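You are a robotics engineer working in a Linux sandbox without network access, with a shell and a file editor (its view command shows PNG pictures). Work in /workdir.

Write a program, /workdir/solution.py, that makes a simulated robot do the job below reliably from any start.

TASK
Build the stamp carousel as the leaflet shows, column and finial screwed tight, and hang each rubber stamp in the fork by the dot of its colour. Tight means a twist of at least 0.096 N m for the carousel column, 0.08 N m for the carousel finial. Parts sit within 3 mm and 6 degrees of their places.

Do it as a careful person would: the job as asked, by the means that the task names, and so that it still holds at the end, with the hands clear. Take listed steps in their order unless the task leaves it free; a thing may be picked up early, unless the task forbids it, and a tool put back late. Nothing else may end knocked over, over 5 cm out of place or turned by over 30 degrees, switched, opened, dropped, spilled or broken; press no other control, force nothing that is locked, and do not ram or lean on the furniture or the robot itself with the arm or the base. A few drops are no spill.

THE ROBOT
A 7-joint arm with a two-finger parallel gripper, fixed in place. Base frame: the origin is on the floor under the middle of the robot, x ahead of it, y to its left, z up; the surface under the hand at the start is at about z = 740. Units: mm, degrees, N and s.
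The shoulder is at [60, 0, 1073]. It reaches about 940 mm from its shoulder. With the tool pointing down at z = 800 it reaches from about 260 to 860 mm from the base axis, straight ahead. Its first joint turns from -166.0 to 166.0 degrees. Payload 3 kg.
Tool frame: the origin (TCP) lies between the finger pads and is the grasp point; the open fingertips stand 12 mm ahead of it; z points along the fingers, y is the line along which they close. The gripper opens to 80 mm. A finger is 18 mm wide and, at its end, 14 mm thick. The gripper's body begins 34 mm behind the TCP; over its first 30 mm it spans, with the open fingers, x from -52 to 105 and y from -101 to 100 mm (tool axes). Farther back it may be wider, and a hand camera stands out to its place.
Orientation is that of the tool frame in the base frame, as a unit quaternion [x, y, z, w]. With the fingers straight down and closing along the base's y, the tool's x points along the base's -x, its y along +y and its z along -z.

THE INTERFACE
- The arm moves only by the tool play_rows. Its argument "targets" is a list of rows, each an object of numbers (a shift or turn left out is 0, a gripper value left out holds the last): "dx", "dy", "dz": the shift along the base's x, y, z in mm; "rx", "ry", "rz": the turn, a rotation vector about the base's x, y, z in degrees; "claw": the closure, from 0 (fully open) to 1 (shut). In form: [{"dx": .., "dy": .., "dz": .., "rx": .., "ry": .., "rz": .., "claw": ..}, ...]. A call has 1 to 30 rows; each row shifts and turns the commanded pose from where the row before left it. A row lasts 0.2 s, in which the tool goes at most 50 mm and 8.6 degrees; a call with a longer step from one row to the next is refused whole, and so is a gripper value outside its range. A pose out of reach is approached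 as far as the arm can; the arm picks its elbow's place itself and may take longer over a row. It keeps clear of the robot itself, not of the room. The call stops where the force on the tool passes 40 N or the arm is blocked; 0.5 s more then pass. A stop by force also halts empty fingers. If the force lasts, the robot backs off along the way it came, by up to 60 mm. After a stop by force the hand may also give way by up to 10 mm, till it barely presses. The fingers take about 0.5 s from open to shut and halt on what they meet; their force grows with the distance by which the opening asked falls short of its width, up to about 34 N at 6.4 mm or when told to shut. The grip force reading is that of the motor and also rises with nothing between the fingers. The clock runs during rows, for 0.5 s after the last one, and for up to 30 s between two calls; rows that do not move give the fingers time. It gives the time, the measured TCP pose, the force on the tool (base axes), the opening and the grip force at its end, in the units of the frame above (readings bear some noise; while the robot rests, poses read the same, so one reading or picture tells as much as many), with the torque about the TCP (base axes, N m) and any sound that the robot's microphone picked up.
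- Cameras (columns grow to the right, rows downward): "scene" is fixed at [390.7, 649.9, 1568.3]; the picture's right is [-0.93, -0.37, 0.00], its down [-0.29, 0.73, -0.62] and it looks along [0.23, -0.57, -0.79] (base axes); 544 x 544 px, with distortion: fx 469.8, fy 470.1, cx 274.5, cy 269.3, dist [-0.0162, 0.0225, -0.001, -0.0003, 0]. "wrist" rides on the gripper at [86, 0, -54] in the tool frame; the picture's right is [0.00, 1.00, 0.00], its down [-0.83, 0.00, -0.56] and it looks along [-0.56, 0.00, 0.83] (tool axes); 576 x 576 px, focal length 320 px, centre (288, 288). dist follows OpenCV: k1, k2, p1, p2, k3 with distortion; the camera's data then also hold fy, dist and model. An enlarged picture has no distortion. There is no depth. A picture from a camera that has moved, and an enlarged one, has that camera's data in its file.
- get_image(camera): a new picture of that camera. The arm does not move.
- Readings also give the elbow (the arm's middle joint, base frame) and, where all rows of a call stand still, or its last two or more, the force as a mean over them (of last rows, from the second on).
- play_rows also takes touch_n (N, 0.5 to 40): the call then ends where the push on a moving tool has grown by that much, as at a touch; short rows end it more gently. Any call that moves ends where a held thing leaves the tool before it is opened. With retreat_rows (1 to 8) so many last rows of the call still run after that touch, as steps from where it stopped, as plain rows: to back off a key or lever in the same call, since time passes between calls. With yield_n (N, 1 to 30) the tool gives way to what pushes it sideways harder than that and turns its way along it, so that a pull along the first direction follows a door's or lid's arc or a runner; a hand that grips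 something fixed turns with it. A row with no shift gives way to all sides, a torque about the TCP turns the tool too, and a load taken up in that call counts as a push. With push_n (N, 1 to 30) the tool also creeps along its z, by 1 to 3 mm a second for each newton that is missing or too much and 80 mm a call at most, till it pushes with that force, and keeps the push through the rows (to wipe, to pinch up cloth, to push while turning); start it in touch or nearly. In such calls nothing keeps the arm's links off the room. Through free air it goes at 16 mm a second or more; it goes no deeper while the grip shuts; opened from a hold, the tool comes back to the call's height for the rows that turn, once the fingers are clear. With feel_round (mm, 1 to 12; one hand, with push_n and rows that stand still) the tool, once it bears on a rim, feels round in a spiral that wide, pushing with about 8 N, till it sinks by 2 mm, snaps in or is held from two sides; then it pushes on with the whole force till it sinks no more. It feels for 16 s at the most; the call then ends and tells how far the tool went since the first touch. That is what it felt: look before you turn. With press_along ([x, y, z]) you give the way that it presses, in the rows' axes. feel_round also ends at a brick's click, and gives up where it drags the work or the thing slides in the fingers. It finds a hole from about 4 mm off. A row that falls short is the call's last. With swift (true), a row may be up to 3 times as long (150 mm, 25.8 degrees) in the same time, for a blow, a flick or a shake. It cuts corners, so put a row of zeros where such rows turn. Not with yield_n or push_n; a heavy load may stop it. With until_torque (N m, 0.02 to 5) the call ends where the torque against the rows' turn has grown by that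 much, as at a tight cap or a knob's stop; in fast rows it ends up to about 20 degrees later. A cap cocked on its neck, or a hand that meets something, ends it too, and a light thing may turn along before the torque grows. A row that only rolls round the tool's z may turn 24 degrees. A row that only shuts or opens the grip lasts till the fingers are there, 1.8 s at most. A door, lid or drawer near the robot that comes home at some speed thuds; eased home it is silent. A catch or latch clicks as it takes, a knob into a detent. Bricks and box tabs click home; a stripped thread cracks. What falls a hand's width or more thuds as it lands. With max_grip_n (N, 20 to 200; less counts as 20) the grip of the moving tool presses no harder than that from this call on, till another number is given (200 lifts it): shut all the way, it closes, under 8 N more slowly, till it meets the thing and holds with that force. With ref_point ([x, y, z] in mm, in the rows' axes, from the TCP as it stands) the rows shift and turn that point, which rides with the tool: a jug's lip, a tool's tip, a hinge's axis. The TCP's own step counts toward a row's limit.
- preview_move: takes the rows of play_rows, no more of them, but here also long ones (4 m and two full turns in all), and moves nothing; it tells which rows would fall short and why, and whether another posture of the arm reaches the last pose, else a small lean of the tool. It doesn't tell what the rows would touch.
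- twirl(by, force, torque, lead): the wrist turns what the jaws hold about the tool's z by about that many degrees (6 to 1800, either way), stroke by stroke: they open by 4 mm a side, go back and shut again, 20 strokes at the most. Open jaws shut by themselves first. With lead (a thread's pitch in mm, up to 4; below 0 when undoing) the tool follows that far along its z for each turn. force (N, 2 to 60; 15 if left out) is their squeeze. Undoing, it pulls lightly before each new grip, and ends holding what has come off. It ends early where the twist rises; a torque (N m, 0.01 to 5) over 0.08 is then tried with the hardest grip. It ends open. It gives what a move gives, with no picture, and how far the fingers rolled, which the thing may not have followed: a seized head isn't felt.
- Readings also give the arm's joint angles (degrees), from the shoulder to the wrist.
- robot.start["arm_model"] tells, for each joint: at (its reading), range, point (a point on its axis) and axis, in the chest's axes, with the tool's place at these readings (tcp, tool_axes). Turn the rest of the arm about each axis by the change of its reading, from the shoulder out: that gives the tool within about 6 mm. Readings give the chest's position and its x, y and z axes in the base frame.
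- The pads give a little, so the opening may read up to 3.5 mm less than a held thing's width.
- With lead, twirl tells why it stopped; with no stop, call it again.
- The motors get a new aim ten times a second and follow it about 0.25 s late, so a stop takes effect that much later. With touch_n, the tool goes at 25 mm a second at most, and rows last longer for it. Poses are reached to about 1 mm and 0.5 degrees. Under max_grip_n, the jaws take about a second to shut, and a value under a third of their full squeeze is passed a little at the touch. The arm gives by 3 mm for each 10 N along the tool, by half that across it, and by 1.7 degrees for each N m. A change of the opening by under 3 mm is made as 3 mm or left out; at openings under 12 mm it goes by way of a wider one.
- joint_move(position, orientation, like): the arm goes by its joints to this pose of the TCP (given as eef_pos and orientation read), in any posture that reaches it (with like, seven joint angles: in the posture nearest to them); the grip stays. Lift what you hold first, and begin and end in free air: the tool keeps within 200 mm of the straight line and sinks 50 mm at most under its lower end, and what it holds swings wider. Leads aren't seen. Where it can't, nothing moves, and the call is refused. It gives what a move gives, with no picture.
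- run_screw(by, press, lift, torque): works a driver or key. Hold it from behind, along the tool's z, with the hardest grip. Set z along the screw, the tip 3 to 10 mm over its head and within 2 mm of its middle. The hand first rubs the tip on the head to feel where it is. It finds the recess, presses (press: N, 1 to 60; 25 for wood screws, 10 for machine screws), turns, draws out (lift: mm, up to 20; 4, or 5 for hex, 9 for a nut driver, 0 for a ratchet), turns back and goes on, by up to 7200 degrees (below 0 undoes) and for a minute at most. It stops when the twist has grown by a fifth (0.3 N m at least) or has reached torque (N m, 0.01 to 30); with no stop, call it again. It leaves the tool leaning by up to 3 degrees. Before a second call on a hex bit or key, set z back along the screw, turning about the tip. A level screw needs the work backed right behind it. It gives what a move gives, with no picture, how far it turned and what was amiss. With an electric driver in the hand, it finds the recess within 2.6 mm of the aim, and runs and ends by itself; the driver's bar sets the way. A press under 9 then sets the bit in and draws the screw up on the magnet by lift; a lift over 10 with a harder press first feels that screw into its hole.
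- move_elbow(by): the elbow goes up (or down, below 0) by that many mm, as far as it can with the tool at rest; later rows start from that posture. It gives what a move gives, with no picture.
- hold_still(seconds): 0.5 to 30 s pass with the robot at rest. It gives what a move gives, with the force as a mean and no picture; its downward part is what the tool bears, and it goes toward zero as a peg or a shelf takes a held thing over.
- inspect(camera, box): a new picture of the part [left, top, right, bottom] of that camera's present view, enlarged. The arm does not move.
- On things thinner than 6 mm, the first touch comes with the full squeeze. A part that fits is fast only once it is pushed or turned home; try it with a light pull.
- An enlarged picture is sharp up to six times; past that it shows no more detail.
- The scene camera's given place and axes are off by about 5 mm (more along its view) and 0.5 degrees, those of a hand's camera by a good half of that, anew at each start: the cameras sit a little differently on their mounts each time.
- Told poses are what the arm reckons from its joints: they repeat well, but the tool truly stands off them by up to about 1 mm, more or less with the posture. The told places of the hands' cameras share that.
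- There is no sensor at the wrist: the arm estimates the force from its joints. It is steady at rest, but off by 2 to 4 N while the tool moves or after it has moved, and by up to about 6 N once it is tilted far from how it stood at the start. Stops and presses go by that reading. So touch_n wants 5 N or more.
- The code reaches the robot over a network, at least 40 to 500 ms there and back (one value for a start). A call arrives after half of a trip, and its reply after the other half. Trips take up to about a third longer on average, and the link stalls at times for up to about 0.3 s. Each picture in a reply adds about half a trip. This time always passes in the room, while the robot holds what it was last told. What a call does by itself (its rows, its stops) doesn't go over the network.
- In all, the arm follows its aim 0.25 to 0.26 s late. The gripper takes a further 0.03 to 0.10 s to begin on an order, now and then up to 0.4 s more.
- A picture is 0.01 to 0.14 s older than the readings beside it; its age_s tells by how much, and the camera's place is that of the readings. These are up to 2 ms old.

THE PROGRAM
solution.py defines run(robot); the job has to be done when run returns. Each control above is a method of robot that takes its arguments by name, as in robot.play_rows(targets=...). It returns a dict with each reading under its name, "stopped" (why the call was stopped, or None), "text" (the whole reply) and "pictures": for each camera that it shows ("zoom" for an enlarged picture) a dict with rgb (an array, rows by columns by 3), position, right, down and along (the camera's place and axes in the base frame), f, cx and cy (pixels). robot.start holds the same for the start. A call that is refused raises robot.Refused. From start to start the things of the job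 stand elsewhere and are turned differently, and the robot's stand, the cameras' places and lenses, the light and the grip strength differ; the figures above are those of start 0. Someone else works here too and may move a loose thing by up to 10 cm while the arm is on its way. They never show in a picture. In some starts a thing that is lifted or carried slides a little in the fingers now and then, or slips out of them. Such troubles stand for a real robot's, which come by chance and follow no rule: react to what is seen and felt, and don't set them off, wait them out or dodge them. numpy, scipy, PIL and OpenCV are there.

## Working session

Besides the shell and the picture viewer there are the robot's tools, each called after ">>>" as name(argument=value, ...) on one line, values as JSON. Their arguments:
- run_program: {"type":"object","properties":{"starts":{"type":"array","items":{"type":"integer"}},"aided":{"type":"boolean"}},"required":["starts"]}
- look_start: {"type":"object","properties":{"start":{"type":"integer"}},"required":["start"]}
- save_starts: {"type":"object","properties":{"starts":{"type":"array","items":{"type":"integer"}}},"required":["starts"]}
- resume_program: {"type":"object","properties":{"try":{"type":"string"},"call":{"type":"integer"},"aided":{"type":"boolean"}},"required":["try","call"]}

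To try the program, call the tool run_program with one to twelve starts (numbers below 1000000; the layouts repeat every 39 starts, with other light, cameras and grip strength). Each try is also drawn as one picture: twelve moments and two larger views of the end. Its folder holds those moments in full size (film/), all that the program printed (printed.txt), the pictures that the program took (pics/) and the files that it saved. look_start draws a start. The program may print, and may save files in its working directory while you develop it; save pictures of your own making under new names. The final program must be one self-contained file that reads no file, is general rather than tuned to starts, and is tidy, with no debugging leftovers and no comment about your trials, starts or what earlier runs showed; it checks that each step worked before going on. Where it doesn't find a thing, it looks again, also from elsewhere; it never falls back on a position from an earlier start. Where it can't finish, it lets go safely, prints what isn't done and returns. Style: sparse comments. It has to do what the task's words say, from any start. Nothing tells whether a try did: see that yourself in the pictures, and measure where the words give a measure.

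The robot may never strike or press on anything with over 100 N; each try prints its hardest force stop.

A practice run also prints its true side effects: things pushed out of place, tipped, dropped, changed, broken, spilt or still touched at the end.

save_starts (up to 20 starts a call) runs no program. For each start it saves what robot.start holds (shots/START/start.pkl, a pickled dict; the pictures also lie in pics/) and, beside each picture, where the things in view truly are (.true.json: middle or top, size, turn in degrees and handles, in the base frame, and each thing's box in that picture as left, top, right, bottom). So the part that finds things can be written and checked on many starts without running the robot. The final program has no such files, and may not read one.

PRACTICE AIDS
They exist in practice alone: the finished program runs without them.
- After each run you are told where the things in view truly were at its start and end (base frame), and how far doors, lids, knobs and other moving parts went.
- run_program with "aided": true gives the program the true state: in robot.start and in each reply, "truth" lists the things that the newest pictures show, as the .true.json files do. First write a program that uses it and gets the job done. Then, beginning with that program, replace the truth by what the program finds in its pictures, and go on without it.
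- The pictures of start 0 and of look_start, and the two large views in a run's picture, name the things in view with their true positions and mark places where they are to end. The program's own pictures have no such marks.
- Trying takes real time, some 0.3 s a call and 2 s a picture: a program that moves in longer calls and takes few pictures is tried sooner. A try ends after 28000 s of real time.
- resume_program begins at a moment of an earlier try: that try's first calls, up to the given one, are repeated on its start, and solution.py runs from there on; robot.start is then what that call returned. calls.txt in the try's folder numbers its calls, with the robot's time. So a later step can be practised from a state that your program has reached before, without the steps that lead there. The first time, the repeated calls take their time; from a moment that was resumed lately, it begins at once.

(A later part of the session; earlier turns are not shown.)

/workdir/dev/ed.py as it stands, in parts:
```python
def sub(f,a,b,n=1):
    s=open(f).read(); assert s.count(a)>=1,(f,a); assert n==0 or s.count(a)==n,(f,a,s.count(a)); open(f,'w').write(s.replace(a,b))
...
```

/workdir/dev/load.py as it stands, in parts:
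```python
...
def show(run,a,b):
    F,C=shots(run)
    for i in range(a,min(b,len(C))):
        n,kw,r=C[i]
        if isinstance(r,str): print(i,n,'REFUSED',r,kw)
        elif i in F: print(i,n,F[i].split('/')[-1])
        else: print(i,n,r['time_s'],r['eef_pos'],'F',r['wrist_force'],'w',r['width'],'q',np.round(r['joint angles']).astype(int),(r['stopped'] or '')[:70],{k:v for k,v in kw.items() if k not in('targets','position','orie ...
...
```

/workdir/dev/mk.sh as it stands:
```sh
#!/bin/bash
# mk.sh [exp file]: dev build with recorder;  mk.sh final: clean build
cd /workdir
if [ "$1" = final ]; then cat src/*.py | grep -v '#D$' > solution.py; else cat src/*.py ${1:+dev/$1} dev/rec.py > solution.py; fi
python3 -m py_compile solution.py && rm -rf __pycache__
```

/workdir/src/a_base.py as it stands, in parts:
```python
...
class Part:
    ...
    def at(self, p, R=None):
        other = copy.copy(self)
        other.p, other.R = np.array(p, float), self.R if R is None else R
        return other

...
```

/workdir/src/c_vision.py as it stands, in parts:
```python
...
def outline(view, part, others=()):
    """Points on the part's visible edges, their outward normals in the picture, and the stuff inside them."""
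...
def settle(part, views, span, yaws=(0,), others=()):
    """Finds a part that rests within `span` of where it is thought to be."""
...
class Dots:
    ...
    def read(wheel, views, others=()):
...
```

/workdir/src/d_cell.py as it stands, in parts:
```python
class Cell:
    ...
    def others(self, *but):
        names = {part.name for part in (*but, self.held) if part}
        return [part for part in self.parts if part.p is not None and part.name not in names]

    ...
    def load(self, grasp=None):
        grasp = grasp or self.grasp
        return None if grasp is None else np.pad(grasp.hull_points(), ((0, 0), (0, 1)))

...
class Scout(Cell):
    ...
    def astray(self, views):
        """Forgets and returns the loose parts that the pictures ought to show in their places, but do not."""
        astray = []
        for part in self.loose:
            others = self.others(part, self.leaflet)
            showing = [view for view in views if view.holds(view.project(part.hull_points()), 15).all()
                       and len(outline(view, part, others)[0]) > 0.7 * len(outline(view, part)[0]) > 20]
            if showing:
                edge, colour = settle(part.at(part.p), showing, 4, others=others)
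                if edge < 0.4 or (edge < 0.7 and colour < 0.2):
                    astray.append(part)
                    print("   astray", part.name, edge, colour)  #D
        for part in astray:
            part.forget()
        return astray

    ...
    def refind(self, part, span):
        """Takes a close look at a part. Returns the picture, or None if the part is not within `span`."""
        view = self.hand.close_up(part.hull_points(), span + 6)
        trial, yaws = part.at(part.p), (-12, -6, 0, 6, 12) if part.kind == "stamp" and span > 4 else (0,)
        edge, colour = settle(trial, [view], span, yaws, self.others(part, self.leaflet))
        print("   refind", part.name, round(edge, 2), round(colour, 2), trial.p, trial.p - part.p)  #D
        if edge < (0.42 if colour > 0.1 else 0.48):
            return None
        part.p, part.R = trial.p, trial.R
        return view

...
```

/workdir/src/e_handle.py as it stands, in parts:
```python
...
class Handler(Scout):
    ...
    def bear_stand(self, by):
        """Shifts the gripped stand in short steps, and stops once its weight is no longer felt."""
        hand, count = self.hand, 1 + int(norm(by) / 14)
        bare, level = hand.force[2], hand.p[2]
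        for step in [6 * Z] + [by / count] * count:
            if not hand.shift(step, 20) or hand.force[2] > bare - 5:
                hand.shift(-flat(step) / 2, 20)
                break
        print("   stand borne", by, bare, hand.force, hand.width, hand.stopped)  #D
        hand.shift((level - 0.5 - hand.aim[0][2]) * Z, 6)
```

```bash
cd /workdir && cat src/f_job.py; cat dev/rec.py
```

```text
class Job(Handler):
    """The steps of the leaflet."""
    FIRST_STAMPS = ("black", "white", "red", "orange", "yellow")

    def __init__(self, robot):
        super().__init__(robot)
        self.home = self.hand.aim
        self.undone = {part.name for part in (self.column, self.wheel, self.collar, self.finial, *self.stamps)}

    @property
    def hung(self):
        return [stamp for stamp in self.stamps if stamp.fitted]

    @property
    def has_time(self):
        return self.hand.reply["time_s"] < TIME_LIMIT

    # The stand

    def measure_fitted(self, part):
        """Looks at a part on the stand. One that is no longer there counts as lost."""
        seen = self.look_at(part, 5, 3) or self.look_at(part, 10, 6)
        if not seen:
            part.forget()
            raise Trouble(f"the {part.name} did not stay on the stand")
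        return seen

    def mounting(self, part, grasp, first=False):
        """The best attitude in which to bring a part on to the stand with this grasp, or None."""
        obstacles, load, best = self.others(part, *self.assembly), self.load(grasp), (-np.inf, None)
        for yaw in range(0, 360, 12):
            p, R = self.carrying(self.seat(part)[0], turn(Z, yaw), grasp)
            merit = None if R[2, 2] > -0.5 else self.workable(p, R, 75 * Z, 40, obstacles, load, self.assembly)
            if merit is not None:
                merit -= abs(wrap(bearing(R[:, 1]) + 90 - self.front)) / 40
                if part.kind == "wheel":
                    merit -= abs(wrap(yaw + self.dots.angles[self.FIRST_STAMPS[0]] - self.front)) / 15
                best = max(best, (merit, yaw), key=lambda item: item[0])
                if first:
                    break
        return None if best[1] is None else turn(Z, best[1])

    def suits_mounting(self, grip, part, quick=False):
        if quick:
            return part.upright or (part.kind != "collar" and grip.spin == 0 and grip.lean < -30)
        return self.mounting(part, grip.grasp(part), first=True) is not None

    def mount(self, part, least_depth):
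        """Fetches a part and leaves it resting on its pin, at least `least_depth` below the pin's top."""
        self.find_stand()
        if part is self.wheel:
            self.clear_round_stand()
        self.fetch(part, self.suits_mounting)
        hand, R = self.hand, self.mounting(part, self.grasp)
        if R is None:
            raise Trouble(f"the {part.name} cannot be brought on as it is held")
        try:
            self.travel(*self.carrying(self.seat(part)[1] + 25 * Z, R))
            self.measure_grasp()
            if self.wheel.fitted:
                self.measure_wheel(part, 8)
            elif part is self.column and settle(self.foot.at(self.foot.p), [hand.picture()], 3, others=[part])[0] < 0.3:
                raise Trouble("the foot has been moved")
            self.lower(part, R, least_depth)
        except Trouble:
            seat, pin = self.seat(part)
            if norm(flat(hand.p - pin)) < 15:
                hand.shift((pin[2] - seat[2] + 30) * Z, 30)
                if not self.held:  # it may have fallen into place
                    part.p, part.R, part.fitted = seat, R, True
            raise
        self.let_go()
        seat, _ = self.seat(part)
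        part.p, part.R, part.fitted = flat(seat) + max(part.p[2], seat[2]) * Z, R, True

    def put_on(self, part, least_depth):
        """Mounts a part unless it is on its pin already, where one that is nowhere else may well be."""
        if self.foot.p is not None:
            if part.p is None:
                part.p, part.R = self.seat(part)[0], np.eye(3)
            part.fitted |= part.upright and norm(flat(part.p - self.foot.p)) < 6
        if not part.fitted:
            self.mount(part, least_depth)

    def lower(self, part, R, least_depth):
        hand, (seat, pin) = self.hand, self.seat(part)
        self.check(hand.line(*self.carrying(pin + 4 * Z, R), 30))
        self.measure_grasp()
        self.check(hand.line(*self.carrying(pin + 3 * Z, R), 10))
        hand.line(*self.carrying(seat - 6 * Z, R), 8, touch_n=7)
        for options in ({}, {"feel_round": 4}, None):
            self.measure_grasp()
            print("   mount", part.name, part.p - pin, hand.force, (hand.stopped or "")[:60])  #D
            if part.p[2] < seat[2] - 4:
                break
            if pin[2] - part.p[2] >= least_depth and norm(flat(part.p - pin)) < 3:
                return
            if options is not None:
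                hand.call("play_rows", targets=[{}] * 10, push_n=9, press_along=[0, 0, -1], **options)
        raise Trouble(f"the {part.name} does not go on its pin")

    def screw_down(self, part, pitch):
        hand, (height, diameter) = self.hand, GRIPS[part.kind]
        seen = self.measure_fitted(part)
        self.centre_stand(seen)
        spot, R = seen.world((height + 5) * Z), tool(self.front + 180 + 120)
        self.travel(spot + 45 * Z, R, diameter + 18)
        tight, gripped = False, hand.line(spot, R, 25, touch_n=12) and hand.shut_on(diameter)
        if gripped:
            hand.line(flat(self.foot.p) + spot[2] * Z, R, 10)
            for _ in range(6):
                hand.call("twirl", by=1500, force=15, torque=0.06, lead=pitch)
                print("   twirl", hand.p, hand.q[6], hand.stopped, hand.reply.get("fingers rolled"))  #D
                tight = hand.stopped and self.tighten(pitch)
                if tight:
                    break
        hand.jaws(diameter + 18)
        self.check(hand.shift(60 * Z, 60))
        if not gripped:
            part.forget()
            raise Trouble(f"the fingers did not close on the {part.name}")
        if tight:
            part.p = self.seat(part)[0]
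        seen = self.measure_fitted(part)
        if not tight or seen.p[2] - part.p[2] > 1.5:
            raise Trouble(f"the {part.name} is not screwed home")

    def tighten(self, pitch):
        """Turns on while pressing, so that the foot holds; then tries whether the thread bears the twist."""
        hand = self.hand
        back = min(hand.q[6] + 120, 160)
        self.check(hand.line(hand.aim[0], turn(Z, back) @ hand.aim[1]))
        hand.jaws(0)
        hand.call("play_rows", targets=[{}] * 4, push_n=10)
        hand.call("play_rows", targets=[{"rz": -2}] * 20, push_n=10, until_torque=0.3)
        print("   press", hand.p, hand.q[6], (hand.stopped or "")[:60])  #D
        hand.jaws(hand.width + 10)
        hand.call("twirl", by=90, force=15, torque=0.12, lead=pitch)
        print("   proof", hand.p, hand.q[6], hand.stopped, hand.reply.get("fingers rolled"))  #D
        return "twist" in (hand.stopped or "") and abs(hand.reply["fingers rolled"]) < 40

    def fit_screwed(self, part, least_depth, pitch):
        self.put_on(part, least_depth)
        self.screw_down(part, pitch)

    def fit_slipped_on(self, part):
        seat, pin = self.seat(part)
        self.put_on(part, pin[2] - seat[2] - 2.5)
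        seen = self.measure_fitted(part)
        self.centre_stand(seen)
        high = seen.p[2] - self.seat(part)[0][2]
        if high > 2.5:
            self.travel(2 * seen.middle - seen.p + 60 * Z, tool(self.front + 180), 15)
            self.hand.shift(-(50 + high) * Z, 20, touch_n=10)
            self.hand.shift(70 * Z, 60)
            raise Trouble(f"the {part.name} had not slid all the way down")

    def clear_round_stand(self):
        """Moves away whatever would be hidden or hard to pick up once the wheel is on."""
        coming = [self.wheel.at(self.seat(self.wheel)[0] - drop * Z, np.eye(3)) for drop in (-25, -12, 0, 20, 42)]

        def out_of_the_way(part):
            distance = np.inf if part.p is None else norm(flat(part.middle - self.foot.p))
            rest = self.others(part, self.wheel) + coming
            return distance > 260 or (distance > 150 and self.best_grip(part, plain_grip, rest, first=True))

        for part in (*self.stamps, self.collar, self.finial):
            for _ in range(3):
                if not out_of_the_way(part):
                    self.sight(part)
                if not out_of_the_way(part):
                    self.relay(part, out_of_the_way)

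    # The stamps

    def off_front(self, stamp):
        return wrap(bearing(self.fork(stamp)[1][:, 1]) - self.front)

    def fit_wheel(self, views, wide):
        """Brings the assembly into line with the mounted wheel as it is seen. Returns whether it was."""
        trial = self.wheel.at(self.wheel.p)
        above = [other for other in (self.collar, self.finial, *self.stamps) if other.fitted or other is self.held]
        if wide:
            seek(trial, views, 8, 2, [turn(Z, yaw) for yaw in range(-18, 19, 2)], others=above)
        adjust([(trial, views)], [2, 2, 1, 1, 1, 8], [3, 2, 1.5, 1, 0.7, 0.6, 0.6], others=above)
        edge, _ = agreement(trial, views, above)
        print("   wheel", round(edge, 2), trial.p - self.wheel.p, rotvec(trial.R @ self.wheel.R.T), trial.R[:, 2])  #D
        if edge > 0.55:
            self.dots.align(trial, views, above)
            self.centre_stand(trial)
        return edge > 0.55

    def measure_wheel(self, part, span=3):
        """Finds the mounted wheel in a picture that also shows the given part."""
        if self.held:
            self.check()
            self.track()
        view = self.hand.close_up(np.vstack([self.wheel.world(ring(DOT_RADIUS + 6, PLATE)), part.hull_points()]), 5)
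        if self.held and part.kind == "stamp":
            self.measure_grasp(view)
        if not (self.fit_wheel([view], span > 3) or self.fit_wheel([view], True)):
            raise Trouble("the wheel is not where it was")
        return view

    def suits_hanging(self, grip, stamp, quick=False):
        spin = abs(grip.spin) if stamp.label_known else min(abs(grip.spin), 180 - abs(grip.spin))
        return stamp.upright and spin <= 30 and -15 < grip.lean <= 0

    def hang_pose(self, stamp, radius, lift):
        return self.carrying(*self.fork(stamp, radius, lift))

    def take_as_hung(self, stamp):
        (stamp.p, stamp.R), stamp.fitted = self.fork(stamp), True

    def bring_in(self, stamp, following):
        """Fetches a stamp and slides it into its fork, then turns the wheel by it for the one that follows."""
        hand = self.hand
        self.fetch(stamp, self.suits_hanging)
        self.travel(*self.hang_pose(stamp, 145, LIFT))
        for radius in (145, 120):
            self.measure_wheel(stamp, 8 if radius > 130 else 3)
            if norm(self.hang_pose(stamp, radius, LIFT)[0] - hand.p) > 25:
                self.travel(*self.hang_pose(stamp, 145, LIFT))
            if not self.arm.rolls_freely(hand.aim, self.hang_pose(stamp, SEAT_RADIUS, 0)):
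                raise Trouble(f"the {stamp.colour} fork is turned away")
            self.check(hand.line(*self.hang_pose(stamp, 120 if radius > 130 else 114, LIFT), 30))
        here = self.off_front(stamp)
        there = np.clip(here + wrap(HANDY - self.off_front(following)), *TURN_RANGE) if following else here
        self.seat_stamp(stamp, there - here)

    def seat_stamp(self, stamp, angle, lift=LIFT):
        """Moves the held stamp to the end of its fork and leaves it there, having turned the wheel by `angle`."""
        hand = self.hand
        try:
            self.check(hand.line(*self.hang_pose(stamp, SEAT_RADIUS + 0.7 * lift, lift), 20, touch_n=8))
            if abs(angle) > 3:
                self.check(hand.orbit(self.wheel.p, angle))
                self.centre_stand(self.wheel.at(self.wheel.p, turn(Z, angle) @ self.wheel.R))
            self.measure_grasp()
            self.check(hand.line(*self.hang_pose(stamp, SEAT_RADIUS, 0.55 * lift), 15))
            self.check(hand.line(*self.hang_pose(stamp, SEAT_RADIUS, 0.2), 10))
        except Trouble:
            outward = flat(hand.p - self.wheel.p)
            if self.held and norm(outward) > 94:
                hand.shift(55 * unit(outward), 25, touch_n=15)
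                raise
            if self.held:
                hand.shift(min(self.hang_pose(stamp, SEAT_RADIUS, 0)[0][2] - hand.p[2], 0) * Z, 10, touch_n=7)
                self.let_go(50)
            else:  # it may have fallen into its fork
                hand.shift(50 * Z, 60)
            self.take_as_hung(stamp)
            raise
        self.let_go(50)
        self.take_as_hung(stamp)

    def find_hung(self, stamp):
        """The pose of a stamp in its fork, seen from where its block shows under the rim. If not there, it is lost."""
        for sides in ((0, 14, -14, 28, -28), (18, -18, 32, -32)):
            outward = self.front + self.off_front(stamp)
            poses = ((self.wheel.p + radius * heading(outward + side) + height * Z, tool(outward + side + 180))
                     for radius, height in ((125, 48), (108, 64), (92, 72)) for side in sides)
            if not self.reach_any(pose for pose in poses if self.arm.rolls_freely(pose)):
                raise NoWay(f"the {stamp.colour} fork cannot be looked at")
            view, best = self.measure_wheel(stamp, 8), (0.55, None)
            others = [self.wheel] + [other for other in self.hung if other is not stamp]
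            for span, yaws in ((3, range(-12, 13, 4)), (21, range(-90, 90, 6))):
                trial = stamp.at(stamp.p)
                seek(trial, [view], span, 1.5, [turn(Z, yaw) for yaw in yaws], others=others)
                adjust([(trial, [view])], [3, 3, 0, 1.5, 1.5, 6], [3, 2, 1.5, 1, 0.7, 0.6], stamp.R, others)
                edge, colour = agreement(trial, [view], others)
                print("   hung", stamp.name, round(edge, 2), round(colour, 2), np.array(self.misfit(trial)), rotvec(stamp.R.T @ trial.R))  #D
                if edge > best[0] and colour > 0.05:
                    best = (edge + 0.02, trial)
            if best[1]:
                return best[1]
        stamp.forget()
        raise Trouble(f"the {stamp.name} is not in its fork")

    def misfit(self, seen):
        """How far a hung stamp is out from the end of its fork, and how far it is turned."""
        p, R = self.fork(seen)
        return ((seen.world(KNOB_BASE * Z) - p) @ R)[1], norm(rotvec(R.T @ seen.R))

    def seat_again(self, stamp, seen, angle=0.0):
        """Takes hold of a hung stamp, turns the wheel by it and seats it anew. Returns False if there is no grip."""
        lift = LIFT if angle or self.misfit(seen)[0] > 5 else 2.0
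        seen = seen.at(seen.p, turn(Z, bearing(seen.R[:, 0])))
        for grip in (Grip(spin, 0) for spin in (0, 15, -15, 30, -30)):
            poses = [grip.pose(seen), grip.pose(stamp)]
            if self.arm.rolls_freely(*poses) and all(
                    self.workable(*pose, 50 * Z, 34, self.others(*self.assembly)) is not None for pose in poses):
                self.travel(poses[0][0] + 50 * Z, poses[0][1], 34)
                stamp.p, stamp.R = seen.p, seen.R
                self.close_on(stamp, grip, 50 * Z)
                stamp.fitted = False
                self.hand.shift(lift * Z, 15)
                self.seat_stamp(stamp, angle, lift)
                return True
        return False

    def touch_up(self, stamp):
        """Looks at a hung stamp and puts it straight if need be."""
        for _ in range(4):
            with contextlib.suppress(NoWay):
                seen = self.find_hung(stamp)
                out, turned = self.misfit(seen)
                if out < 2.4 and turned < 4.3:
                    return
                if self.seat_again(stamp, seen):
                    continue
            self.bring_round(stamp)
        raise Trouble(f"the {stamp.name} is not well seated")

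    def bring_round(self, stamp):
        """Turns the wheel, by stamps that hang in it, till this stamp's fork is on the near side."""
        low, high = TURN_RANGE
        for _ in range(3):
            off = self.off_front(stamp)
            turns = [(end - self.off_front(other), other) for other in self.hung for end in range(low, high + 1, 5)
                     if low - 10 < self.off_front(other) < high + 15]
            if low - 5 < off < high + 10 or not turns:
                return
            angle, handle = min(turns, key=lambda item: abs(wrap(off + item[0] - HANDY)) + abs(item[0]) / 10)
            if abs(angle) > 10 and self.seat_again(handle, self.find_hung(handle), angle):
                self.touch_up(handle)

    def hang(self, stamp, following=None):
        if stamp.p is None:  # not to be found on the table
            self.take_as_hung(stamp)
        if not stamp.fitted:
            self.bring_round(stamp)
            self.bring_in(stamp, following)
        self.touch_up(stamp)

    def hang_all(self, first, later):
        waiting = list(first)
        while waiting:
            stamp = min(waiting, key=lambda other: abs(wrap(self.off_front(other) - HANDY)))
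            waiting.remove(stamp)
            following = min(waiting or later, default=None,
                            key=lambda other: abs(wrap(self.off_front(other) - self.off_front(stamp) - 5)))
            self.attempt(stamp, self.hang, following)

    def review(self):
        """Goes round the wheel and sees to every stamp. Returns whether all were found as they should be."""
        handled = self.handled
        for stamp in sorted(self.stamps, key=lambda other: self.arm.roll(*Grip(0, 0).pose(other.at(*self.fork(other))))):
            self.attempt(stamp, self.hang)
        return self.handled == handled

    # The whole job

    def persist(self, step, *arguments):
        """Tries a step several times. Returns whether it worked."""
        for count in range(8):
            if not self.has_time:
                break
            try:
                if count:
                    self.hand.unwind()
                if self.held:
                    self.release()
                if count and self.wheel.fitted and self.collar.fitted:
                    self.find_stand()
                self.find_lost()
                step(*arguments)
                return True
            except Exception as trouble:
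                print("Trying again:", trouble)
                if not isinstance(trouble, Trouble): import traceback; print(traceback.format_exc())  #D
        return False

    def attempt(self, part, step, *arguments):
        print(f"   == {part.name} at", self.hand.reply["time_s"])  #D
        if self.has_time:
            self.undone.add(part.name)
        if self.persist(step, part, *arguments):
            self.undone.remove(part.name)
        return part.name not in self.undone

    def build(self):
        if not (self.persist(self.first_look)
                and self.attempt(self.column, self.fit_screwed, 5, 1.25)
                and self.attempt(self.wheel, self.fit_slipped_on)
                and self.attempt(self.collar, self.fit_slipped_on)
                and self.attempt(self.finial, self.fit_screwed, 2, 1.0)):
            return
        first = [stamp for stamp in self.stamps if stamp.colour in self.FIRST_STAMPS]
        later = [stamp for stamp in self.stamps if stamp not in first]
        self.hang_all(first, later)
        self.hang_all(later, [])
        for _ in range(6):
            if self.review():
                if self.stand_home is None or norm(self.stand_home - self.foot.p) < 20:
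                    return
                self.persist(self.move_stand, self.stand_home)

    def withdraw(self):
        try:
            if self.held:
                self.release()
            self.travel(*self.home)
        except Trouble:
            if not self.held:
                self.hand.shift(80 * Z)


def run(robot):
    job = Job(robot)
    job.build()
    job.withdraw()
    print("Not done: " + ", ".join(sorted(job.undone)) if job.undone else "The carousel is built and all stamps hang.")


import builtins, time
CAP, _t0 = 2400, time.time()
class Capped(BaseException): pass
_log = open('log.txt', 'w')
_calls = []
_said = []


def print(*words):
    builtins.print(f'[{len(_calls)}]', *words, file=_log, flush=True)
    if not str(words[0]).startswith('   ') and (_said.append(str(words)) or _said.count(str(words)) < 3):
        builtins.print(f'[{len(_calls)}]', *[str(w)[:130] for w in words])


class Recorder:
    def __init__(self, robot):
        self.robot, self.start, self.Refused = robot, robot.start, robot.Refused
        self.truth = {t['name']: t for t in robot.start.get('truth', [])}
        self.out = open('calls.pkl', 'wb')
        self.put(('start', {}, robot.start))

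    def put(self, item):
        import pickle
        name, kw, r = item
        if isinstance(r, dict):
            r = dict(r)
            if name != 'start':
                r['pictures'] = {c: {k: v for k, v in p.items() if k != 'rgb'} for c, p in r['pictures'].items()}
                _calls.append(name)
        else:
            _calls.append(name)
        pickle.dump((name, kw, r), self.out); self.out.flush()

    def __getattr__(self, name):
        def call(**kw):
            if len(_calls) > CAP or time.time() - _t0 > 5400: raise Capped()
            try:
                r = (inject(self, name, kw) if 'inject' in globals() else None) or getattr(self.robot, name)(**kw)
            except self.robot.Refused as e:
                self.put((name, kw, str(e))); print('   refused', name, e); raise
            self.put((name, kw, r))
            for t in r.get('truth', []): self.truth[t['name']] = t
            for k in r:
                if 'sound' in k or 'hear' in k: print('SOUND', k, r[k])
            return r
        return call


def verdict(T):
    c = np.array(T['carousel finial']['centre'])
    print('V', ' '.join(f"{k.split()[1][:3]} {T[k]['centre'][2]:.0f}/{np.hypot(*(np.array(T[k]['centre']) - c)[:2]):.0f}" for k in
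                        ('carousel column', 'carousel wheel', 'brass collar', 'carousel finial') if k in T))
    rows = []
    for colour in PAINTS:
        if colour + ' rubber stamp' not in T: continue
        t = T[colour + ' rubber stamp']; d = np.array(t['centre']) - c
        rows.append((np.hypot(*d[:2]), t['centre'][2], wrap(t['yaw'] - 90 - bearing(d)), t['tilt'], (bearing(d) - T['carousel wheel']['yaw']) % 360 / 36))
    rows = np.array(rows)
    print('V r %.1f..%.1f z %d..%d yaw %.0f..%.0f tilt %d' % (*rows[:, 0][[rows[:, 0].argmin(), rows[:, 0].argmax()]], rows[:, 1].min(), rows[:, 1].max(), rows[:, 2].min(), rows[:, 2].max(), rows[:, 3].max()),
          'forks', ' '.join('%.1f' % v for v in rows[:, 4]))
    print('   radii', rows[:, 0], rows[:, 2])


np.set_printoptions(precision=2, suppress=True, linewidth=200)
_run = globals().get('run')


def run(robot):
    global _t0
    _t0 = time.time()
    rec, t0 = Recorder(robot), time.process_time()
    try:
        (globals().get('experiment') or _run)(rec)
        if rec.truth:
            rec.get_image(camera='scene')
            verdict(rec.truth)
    except Capped:
        print('CAPPED')
    finally:
        rec.out.close()
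        print('cpu', round(time.process_time() - t0), 'calls', len(_calls))


def revive(robot, name):
    import pickle
    S = pickle.load(open(f'/workdir/dev/state_{name}.pkl', 'rb'))
    robot.start = S['start']
    job = Job(robot)
    job.hand.note(robot.hold_still(seconds=0.5))
    for part in job.parts:
        vars(part).update(S['parts'][part.name])
    job.dots = Dots.__new__(Dots); vars(job.dots).update(S['dots']); vars(job.camera).update(S['camera'])
    job.table, job.top, job.undone, job.home = S['table'], S['top'], S['undone'], S['home']
    if S['held']:
        job.held = next(p for p in job.parts if p.name == S['held']); job.grasp = job.held.at(*S['grasp'])
    return job
```

```bash
cd /workdir && grep "stand borne" runs/021_*/log.txt; echo; grep -n "did not close" runs/021_start11/log.txt; awk '/^\[7[2-8][0-9]\]/' runs/021_start11/log.txt | cut -c1-170 | head -60
```

```text
runs/021_start14/log.txt:[475]    stand borne [ 23.94 138.32   0.  ] 0.4 [ -0.6   2.3 -15.7] 23.8 None
runs/021_start14/log.txt:[1308]    stand borne [ -23.16 -137.08    0.  ] 1.4 [ 1.8  5.9 -0.2] 24.3 None
runs/021_start14/log.txt:[1337]    stand borne [ -24.7  -135.22    0.  ] 2.0 [ 0.6  3.9 -4.8] 24.1 None
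runs/021_start14/log.txt:[1365]    stand borne [ -25.16 -135.48    0.  ] 2.7 [ -2.3   3.1 -15.3] 24.1 None

221:[745] Trying again: the fingers did not close on the brown stamp
227:[770] Trying again: the fingers did not close on the brown stamp
[722]    look wheel 0.97 [609.01 248.99 867.  ] [ 0.2  -0.43  0.16] [0. 0. 1.]
[731]    locate brown stamp [514.96 157.25 738.83] [-0. -0.  1.]
[734]    fetch brown stamp [514.96 157.25 738.83] [-0. -0.  1.] None
[734]    relay brown stamp Grip(spin=-150, lean=-22, slant=0)
[739]    refind brown stamp 0.87 0.91 [515.23 157.12 738.83] [ 0.27 -0.13  0.  ]
[743]    refind brown stamp 0.0 0.0 [512.03 153.92 738.83] [-3.2 -3.2  0. ]
[745] Trying again: the fingers did not close on the brown stamp
[756]    look wheel 0.98 [609.1  248.81 866.94] [ 0.1  -0.18 -0.06] [0. 0. 1.]
[759]    fetch brown stamp [515.23 157.12 738.83] [-0. -0.  1.] None
[759]    relay brown stamp Grip(spin=-150, lean=-22, slant=0)
[764]    refind brown stamp 0.91 0.91 [515.26 157.24 738.83] [0.03 0.12 0.  ]
[768]    refind brown stamp 0.0 0.0 [512.06 154.04 738.83] [-3.2 -3.2  0. ]
[770] Trying again: the fingers did not close on the brown stamp
[781]    look wheel 0.97 [609.11 248.98 866.93] [ 0.    0.17 -0.01] [0. 0. 1.]
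[784]    fetch brown stamp [515.26 157.24 738.83] [ 0. -0.  1.] None
[784]    relay brown stamp Grip(spin=105, lean=-60, slant=4)
[789]    refind brown stamp 0.91 0.91 [516.26 156.86 738.83] [ 1.   -0.38  0.  ]
```

```bash
cd /workdir && dev/mk.sh inj.py
```

```text
(no output)
```

```bash
cd /workdir && export OMP_NUM_THREADS=1 && cat dev/load.py | head -70; awk '/^\[(12[89][0-9]|13[0-9][0-9])\]/' runs/021_start14/log.txt | cut -c1-170 | head -40
```

```text
import pickle,glob,json,re,numpy as np,cv2
for f in ('a_base','b_arm','c_vision'): exec(open(f'/workdir/src/{f}.py').read())
np.set_printoptions(precision=2,suppress=True,linewidth=200)
def calls(run):
    out=[]
    with open(f'/workdir/runs/{run}/calls.pkl','rb') as f:
        while True:
            try: out.append(pickle.load(f))
            except EOFError: return out
def shots(run):
    """index of call -> png file, and the calls"""
    C=calls(run); files=sorted(glob.glob(f'/workdir/runs/{run}/pics/*.png'),key=lambda f:int(f.split('/')[-1].split('_')[0]))[2:]
    idx=[i for i,(n,kw,r) in enumerate(C) if n in('inspect','get_image') and not isinstance(r,str)]
    assert len(idx)==len(files),(len(idx),len(files))
    return dict(zip(idx,files)),C
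def view(run,i,cam,F=None,C=None):
    if F is None: F,C=shots(run)
    p=dict(list(C[i][2]['pictures'].values())[0]); p['rgb']=cv2.imread(F[i])[...,::-1]
    w=[r['width'] for n,kw,r in C[:i] if not isinstance(r,str) and 'width' in r][-1]
    return View(p,cam,w)
def show(run,a,b):
    F,C=shots(run)
    for i in range(a,min(b,len(C))):
        n,kw,r=C[i]
        if isinstance(r,str): print(i,n,'REFUSED',r,kw)
        elif i in F: print(i,n,F[i].split('/')[-1])
        else: print(i,n,r['time_s'],r['eef_pos'],'F',r['wrist_force'],'w',r['width'],'q',np.round(r['joint angles']).astype(int),(r['stopped'] or '')[:70],{k:v for k,v in kw.items() if k not in('targets','position','orientation','like')})
def at(run,t):
    return next(i for i,(n,kw,r) in enumerate(calls(run)) if not isinstance(r,str) and r.get('time_s',0)>=t)
def sheet(files,out='/tmp/m.png',cols=4,size=320,gain=True):
    ims=[cv2.resize(cv2.imread(f) if isinstance(f,str) else f,(size,size),interpolation=cv2.INTER_AREA) for f in files]
    if gain: ims=[np.clip(im*(110/im.mean()),0,255).astype(np.uint8) for im in ims]
    while len(ims)%cols: ims.append(ims[0]*0)
    cv2.imwrite(out,np.vstack([np.hstack(ims[i:i+cols]) for i in range(0,len(ims),cols)]))
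def overlay(v,parts,others=(),size=640):
    im=np.clip(v.rgb*(110/v.rgb.mean()),0,255).astype(np.uint8)[...,::-1].copy(); k=size/im.shape[0]
    im=cv2.resize(im,(size,size))
    for part in parts:
        s,n,_=outline(v,part,others)
        for u in v.project(s): cv2.circle(im,tuple(((u+.5)*k-.5).round().astype(int).tolist()),1,(0,255,0),-1)
    return im
[1282]    wheel 0.95 [0.25 0.27 0.14] [ 0.08 -0.13  0.03] [-0. -0.  1.]
[1282]    hung pink stamp 0.95 0.64 [-0.31  1.2 ] [-1.18  0.   -0.18]
[1282]    hung pink stamp 0.95 0.64 [-0.31  1.21] [-1.19  0.   -0.26]
[1282]    == purple stamp at 2340.6
[1285]    wheel 0.93 [-0.    0.    0.04] [-0.1  -0.08 -0.02] [-0.01 -0.    1.  ]
[1285]    hung purple stamp 0.95 0.54 [0.29 1.07] [-1.05 -0.01  0.2 ]
[1285]    hung purple stamp 0.95 0.54 [0.29 1.07] [-1.05 -0.01  0.2 ]
[1285]    == blue stamp at 2344.5
[1288]    wheel 0.93 [ 0.02 -0.01 -0.14] [-0.08  0.    0.03] [-0.01  0.    1.  ]
[1288]    hung blue stamp 0.94 0.54 [1.01 1.04] [-1.04  0.03 -0.04]
[1288]    hung blue stamp 0.94 0.54 [1.01 1.04] [-1.04  0.03 -0.04]
[1288]    == green stamp at 2348.4
[1291]    wheel 0.86 [-0.1   0.04  0.27] [-0.01  0.04 -0.01] [-0.  0.  1.]
[1291]    hung green stamp 0.93 0.47 [1.06 1.5 ] [-0.7  -0.68 -1.14]
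[1291]    hung green stamp 0.93 0.47 [1.04 1.16] [-0.87 -0.71 -0.33]
[1300]    look wheel 0.96 [633.8  338.29 868.68] [ 0.1  -0.62 -0.58] [-0.  0.  1.]
[1308]    stand borne [ -23.16 -137.08    0.  ] 1.4 [ 1.8  5.9 -0.2] 24.3 None
[1321]    look wheel 0.16 [636.16 332.04 869.03] [5.56 9.54 0.35] [-0.01  0.01  1.  ]
[1330]    look wheel 0.88 [635.34 336.43 868.75] [ 4.74 13.93  0.07] [-0. -0.  1.]
[1337]    stand borne [ -24.7  -135.22    0.  ] 2.0 [ 0.6  3.9 -4.8] 24.1 None
[1350]    look wheel 0.93 [635.8  336.69 868.77] [1.5  5.29 0.02] [-0.  0.  1.]
[1365]    stand borne [ -25.16 -135.48    0.  ] 2.7 [ -2.3   3.1 -15.3] 24.1 None
[1378]    look wheel 0.85 [613.1  201.35 868.9 ] [1.   0.25 0.13] [-0.  0.  1.]
[1378]    == yellow stamp at 2508.8
[1381]    wheel 0.93 [-0.11 -0.39  0.06] [-0.18  0.01  0.07] [-0.  0.  1.]
[1381]    hung yellow stamp 0.88 0.57 [3.2  2.09] [-1.28  0.33 -1.62]
[1381]    hung yellow stamp 0.89 0.58 [3.22 2.37] [-1.24  0.3  -2.  ]
[1387]    refind yellow stamp 0.93 0.4 [669.19 264.44 826.34] [ 0.7   0.89 -0.  ]
[1392]    grasp yellow stamp 0 0.89 [-0.77  0.33  0.14] [-0.4  -0.93  0.87]
[1396] SKEW yellow stamp 8 1.5
```

```bash
cd /workdir && export OMP_NUM_THREADS=1 && python3 -c "
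exec(open('dev/load.py').read())
show('021_start14',1300,1368)
show('021_start14',458,478)
" | cut -c1-200 | grep -v inspect
```

```text
1301 play_rows 2368.2 [633.6, 338.9, 988.4] F [0.9, 0.2, 2.4] w 42.5 q [  28   25    3   97   -2   58 -164]  {}
1302 joint_move 2373.1 [633.8, 338.0, 966.9] F [0.6, 0.9, 0.9] w 42.5 q [31 26 -1 98  0 56  0]  {}
1303 play_rows 2375.9 [633.3, 338.4, 922.3] F [0.8, 0.1, 1.8] w 42.5 q [ 31  30   0 100   0  51   0]  {'touch_n': 12}
1304 play_rows 2377.0 [633.5, 338.1, 922.4] F [1.0, -0.6, 1.4] w 24.1 q [ 31  29   0 100   0  51   0]  {}
1305 play_rows 2378.1 [633.0, 337.9, 922.6] F [3.1, 1.2, -9.1] w 24.1 q [ 31  29   0 100   0  51   0]  {}
1306 play_rows 2379.7 [630.4, 327.7, 925.8] F [-0.2, 7.2, -4.9] w 24.1 q [ 30  28   0 102   1  50  -2]  {}
1307 play_rows 2381.2 [627.8, 315.8, 929.2] F [0.1, 8.5, 1.1] w 24.3 q [ 29  26   0 104   2  49  -3]  {}
1308 play_rows 2382.4 [629.8, 320.8, 928.0] F [1.8, 5.9, -0.2] w 24.3 q [ 30  27   0 103   1  50  -2]  {}
1309 play_rows 2384.5 [630.6, 322.5, 927.6] F [1.4, 9.1, 9.6] w 24.2 q [ 30  27   0 103   1  49  -2]  {}
1310 play_rows 2386.5 [630.3, 324.2, 927.6] F [0.5, 0.2, 2.1] w 43.2 q [ 30  27   0 103   1  49  -2]  {}
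1311 play_rows 2388.9 [630.3, 317.5, 981.9] F [0.0, 0.8, -0.8] w 43.2 q [ 30  23   0 101   0  56  -2]  {}
1312 joint_move 2391.7 [630.5, 322.6, 989.1] F [0.1, 0.8, 0.2] w 43.2 q [ 30  23  -1 100   0  57  75]  {}
1313 play_rows 2392.8 [630.5, 322.6, 989.0] F [0.1, 0.7, 0.3] w 80.0 q [ 30  23  -1 100   0  57  75]  {}
1314 hold_still 2394.0 [630.5, 322.6, 989.0] F [0.1, 0.7, 0.3] w 80.0 q [ 30  23  -1 100   0  57  75]  {'seconds': 0.5}
1316 joint_move 2398.2 [630.7, 322.4, 988.6] F [0.5, 1.1, 1.3] w 80.0 q [ 29  23   0 100   0  58 -45]  {}
1317 hold_still 2399.6 [630.7, 322.5, 988.7] F [0.5, 1.1, 1.3] w 80.0 q [ 29  23   0 100   0  58 -45]  {'seconds': 0.5}
1319 joint_move 2403.7 [630.8, 322.4, 988.3] F [-1.6, 1.4, 3.4] w 80.0 q [  27   23    2  100   -1   57 -164]  {}
1320 hold_still 2404.9 [630.8, 322.4, 988.4] F [-1.6, 1.5, 3.4] w 80.0 q [  27   23    2  100   -1   57 -164]  {'seconds': 0.5}
1322 joint_move 2412.4 [630.9, 322.1, 988.6] F [-0.6, 1.5, 1.9] w 80.0 q [ 30  23  -1 100   0  58  75]  {}
1323 hold_still 2413.6 [630.9, 322.2, 988.5] F [-0.6, 1.5, 2.0] w 80.0 q [ 30  23  -1 100   0  58  75]  {'seconds': 0.5}
1325 joint_move 2417.8 [630.8, 322.4, 988.5] F [-0.4, 1.6, 1.0] w 80.0 q [ 29  23   0  99   0  58 -45]  {}
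1326 hold_still 2419.0 [630.8, 322.4, 988.5] F [-0.1, 1.5, 1.0] w 80.0 q [ 29  23   0  99   0  58 -45]  {'seconds': 0.5}
1328 joint_move 2423.2 [630.5, 322.8, 988.9] F [-1.2, 0.6, 1.4] w 80.0 q [  27   23    2   99   -1   58 -164]  {}
1329 hold_still 2424.4 [630.5, 322.8, 988.8] F [-1.2, 0.5, 1.5] w 80.0 q [  27   23    2   99   -1   58 -164]  {'seconds': 0.5}
1331 play_rows 2426.4 [630.5, 322.8, 988.8] F [-1.2, 0.6, 1.5] w 43.0 q [  27   23    2   99   -1   58 -164]  {}
1332 joint_move 2431.3 [634.7, 336.5, 968.0] F [-1.4, 0.2, 2.3] w 43.0 q [31 26 -1 98  0 56  0]  {}
1333 play_rows 2434.0 [635.8, 336.0, 922.7] F [-0.7, 0.5, 2.7] w 43.0 q [31 30 -1 99  0 51 -1]  {'touch_n': 12}
1334 play_rows 2435.7 [635.3, 336.8, 922.7] F [-1.6, 2.0, 2.0] w 24.1 q [31 30 -1 99  1 51 -1]  {}
1335 play_rows 2436.8 [634.9, 336.5, 922.9] F [1.5, 1.8, -8.5] w 24.1 q [ 31  30  -1 100   0  51  -1]  {}
1336 play_rows 2438.4 [632.2, 325.1, 926.7] F [1.6, 6.7, 0.4] w 24.2 q [ 30  28   0 102   1  50  -2]  {}
1337 play_rows 2439.5 [633.7, 330.3, 925.3] F [0.6, 3.9, -4.8] w 24.1 q [ 30  29  -1 100   0  51  -1]  {}
1338 play_rows 2441.0 [634.3, 331.4, 924.7] F [1.0, 5.3, 2.0] w 24.1 q [ 30  29  -1 100   0  51  -1]  {}
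1339 play_rows 2442.6 [634.3, 331.5, 925.0] F [-0.7, 0.5, 1.7] w 43.2 q [ 31  29  -1 100   0  51  -1]  {}
1340 play_rows 2444.9 [633.8, 329.7, 984.4] F [-0.9, -0.4, 0.2] w 43.2 q [30 24 -1 98  0 58  0]  {}
1341 joint_move 2447.7 [633.6, 331.0, 988.3] F [0.0, 0.8, 3.1] w 43.2 q [31 24 -2 98  1 58 75]  {}
1342 play_rows 2448.8 [633.6, 331.0, 988.3] F [0.1, 0.7, 3.1] w 80.0 q [31 24 -2 98  1 58 75]  {}
1343 hold_still 2450.1 [633.6, 331.0, 988.3] F [0.0, 0.7, 3.2] w 80.0 q [31 24 -2 98  1 58 75]  {'seconds': 0.5}
1345 joint_move 2454.2 [634.0, 330.9, 988.8] F [-0.3, -0.2, 2.6] w 80.0 q [ 30  24   0  98   0  58 -45]  {}
1346 hold_still 2455.4 [634.4, 331.3, 988.9] F [-0.4, -0.3, 2.5] w 80.0 q [ 30  24   0  98   0  58 -45]  {'seconds': 0.5}
1348 joint_move 2459.6 [633.8, 331.3, 988.4] F [-0.5, 0.9, 1.8] w 80.0 q [  28   24    2   98   -1   58 -164]  {}
1349 hold_still 2460.8 [633.8, 331.3, 988.3] F [-0.4, 0.9, 1.8] w 80.0 q [  28   24    2   98   -1   58 -164]  {'seconds': 0.5}
1351 play_rows 2462.8 [633.8, 331.3, 988.3] F [-0.4, 0.9, 1.9] w 43.0 q [  28   24    2   98   -1   58 -164]  {}
1352 joint_move 2467.6 [635.3, 336.9, 967.4] F [-1.6, 0.3, 0.6] w 43.0 q [30 26  0 98  0 56  0]  {}
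1353 play_rows 2470.4 [636.0, 336.7, 922.8] F [-0.5, 2.2, 2.5] w 43.0 q [30 30  0 99  0 51  0]  {'touch_n': 12}
1354 play_rows 2471.5 [635.9, 336.5, 922.6] F [-0.1, 1.9, 2.7] w 24.1 q [30 30  0 99  0 51  0]  {}
1355 play_rows 2472.7 [635.5, 336.2, 922.8] F [1.1, 2.7, -10.9] w 24.1 q [ 30  30   0 100   0  51   0]  {}
1356 play_rows 2474.2 [633.4, 323.2, 923.0] F [-1.0, 0.5, -15.7] w 24.1 q [ 30  28   0 102   0  50  -1]  {}
1357 play_rows 2475.7 [631.2, 309.6, 923.5] F [-1.5, 1.8, -15.8] w 24.1 q [ 29  27   0 104   0  49  -2]  {}
1358 play_rows 2477.2 [629.1, 295.6, 923.2] F [-1.0, 1.5, -15.2] w 24.1 q [ 28  25  -1 106   0  48  -3]  {}
1359 play_rows 2478.8 [626.3, 282.2, 923.2] F [0.8, 3.1, -14.8] w 24.1 q [ 27  24  -1 108   1  47  -4]  {}
1360 play_rows 2480.3 [624.6, 268.3, 923.1] F [0.5, 1.8, -14.3] w 24.1 q [ 26  23  -1 110   1  47  -6]  {}
1361 play_rows 2481.9 [621.2, 254.9, 923.5] F [-0.2, 1.1, -15.3] w 24.1 q [ 26  22  -1 112   1  46  -7]  {}
1362 play_rows 2483.4 [618.7, 241.0, 923.6] F [0.2, 2.7, -14.6] w 24.1 q [ 25  20  -2 114   1  45  -8]  {}
1363 play_rows 2484.9 [616.4, 228.5, 923.0] F [0.3, 0.1, -15.7] w 24.1 q [ 24  19  -2 116   1  45  -9]  {}
1364 play_rows 2486.5 [614.2, 214.2, 923.1] F [-0.2, 0.2, -14.5] w 24.1 q [ 23  18  -2 117   1  44 -10]  {}
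1365 play_rows 2488.0 [612.2, 200.9, 923.2] F [-2.3, 3.1, -15.3] w 24.1 q [ 22  17  -2 119   1  44 -11]  {}
1366 play_rows 2489.0 [612.1, 201.1, 923.0] F [-2.3, 3.2, -15.4] w 24.1 q [ 22  17  -2 119   1  44 -11]  {}
1367 play_rows 2490.3 [612.0, 201.2, 923.7] F [-1.7, 1.3, 1.5] w 43.2 q [ 22  17  -2 119   1  44 -12]  {}
458 hold_still 1113.7 [610.6, 201.7, 988.7] F [-2.0, 1.5, 1.0] w 80.0 q [  17   12    3  116   -1   52 -164]  {'seconds': 0.5}
460 play_rows 1115.5 [610.6, 201.7, 988.7] F [-2.0, 1.5, 1.0] w 43.0 q [  17   12    3  116   -1   52 -164]  {}
461 joint_move 1120.4 [610.9, 201.3, 967.6] F [-2.7, 0.1, 1.8] w 43.0 q [ 21  13  -1 117   0  49   0]  {}
462 play_rows 1123.1 [611.4, 201.4, 922.6] F [0.9, 0.9, 0.5] w 43.0 q [ 21  17  -1 119   0  44   0]  {'touch_n': 12}
463 play_rows 1124.3 [611.8, 200.6, 922.3] F [2.2, -0.7, 0.4] w 23.8 q [ 21  18  -1 119   0  44   0]  {}
464 play_rows 1125.4 [610.2, 201.3, 922.8] F [1.3, 1.0, -12.3] w 23.8 q [ 21  17  -1 119   0  44   0]  {}
465 play_rows 1126.9 [612.6, 213.6, 923.6] F [-1.0, 1.8, -13.6] w 23.8 q [ 22  18  -1 118   0  44   1]  {}
466 play_rows 1128.5 [615.0, 225.8, 923.7] F [-1.0, 1.3, -14.0] w 23.8 q [ 22  19   0 116   0  45   2]  {}
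467 play_rows 1130.0 [616.8, 237.9, 923.5] F [-1.8, 2.6, -13.8] w 23.8 q [ 23  20   0 115   0  45   3]  {}
468 play_rows 1131.6 [619.3, 251.0, 923.0] F [-1.3, 2.4, -14.7] w 23.8 q [ 24  21   0 113   0  46   4]  {}
469 play_rows 1133.1 [621.0, 263.1, 924.2] F [1.0, 0.0, -14.4] w 23.8 q [ 24  22   1 111   0  47   5]  {}
470 play_rows 1134.7 [622.5, 275.9, 924.0] F [0.3, 1.7, -15.8] w 23.8 q [ 25  23   1 110  -1  47   6]  {}
471 play_rows 1136.2 [625.3, 287.9, 923.7] F [-1.8, 2.3, -13.7] w 23.8 q [ 26  24   1 108  -1  48   7]  {}
472 play_rows 1137.7 [626.8, 300.7, 923.8] F [-1.6, 1.1, -14.3] w 23.8 q [ 27  26   1 106  -1  49   8]  {}
473 play_rows 1139.3 [628.7, 312.5, 923.1] F [-1.3, 0.9, -13.8] w 23.8 q [ 27  27   2 104  -1  49   9]  {}
474 play_rows 1140.8 [631.3, 325.1, 928.6] F [-0.7, 0.2, -12.8] w 23.8 q [ 28  28   2 102  -1  51  10]  {}
475 play_rows 1143.1 [633.1, 337.4, 929.0] F [-0.6, 2.3, -15.7] w 23.8 q [ 29  29   2 100  -1  52  11]  {}
476 play_rows 1145.1 [633.4, 337.8, 922.9] F [-1.2, 2.0, -12.6] w 23.8 q [ 29  29   2 100  -2  51  11]  {}
477 play_rows 1146.8 [632.5, 336.6, 921.7] F [-1.0, 1.8, 1.0] w 42.8 q [ 29  29   2 100  -2  51  11]  {}
```

```bash
cd /workdir && cat dev/ed.py && python3 - <<'E'
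exec(open('dev/ed.py').read())
sub(H,'for step in [6 * Z] + [by / count] * count:','for step in [10 * Z] + [by / count] * count:')
sub(D,'''        trial, yaws = part.at(part.p), (-12, -6, 0, 6, 12) if part.kind == "stamp" and span > 4 else (0,)
        edge, colour = settle(trial, [view], span, yaws, self.others(part, self.leaflet))
''','''        others = self.others(part, self.leaflet)
        if span < 4 and len(outline(view, part, others)[0]) < 15:  # hidden from here, but seen a moment ago
            return view
        trial, yaws = part.at(part.p), (-12, -6, 0, 6, 12) if part.kind == "stamp" and span > 4 else (0,)
        edge, colour = settle(trial, [view], span, yaws, others)
''')
E
dev/mk.sh inj.py && cp -r src dev/old/src_022
```

```text
def sub(f,a,b,n=1):
    s=open(f).read(); assert s.count(a)>=1,(f,a); assert n==0 or s.count(a)==n,(f,a,s.count(a)); open(f,'w').write(s.replace(a,b))
A,B,V,D,H,J=('/workdir/src/'+n+'.py' for n in ('a_base','b_arm','c_vision','d_cell','e_handle','f_job'))
def between(f,a,b,new):
    s=open(f).read(); i=s.index(a); j=s.index(b,i) if b else len(s); open(f,'w').write(s[:i]+new+s[j:])
```

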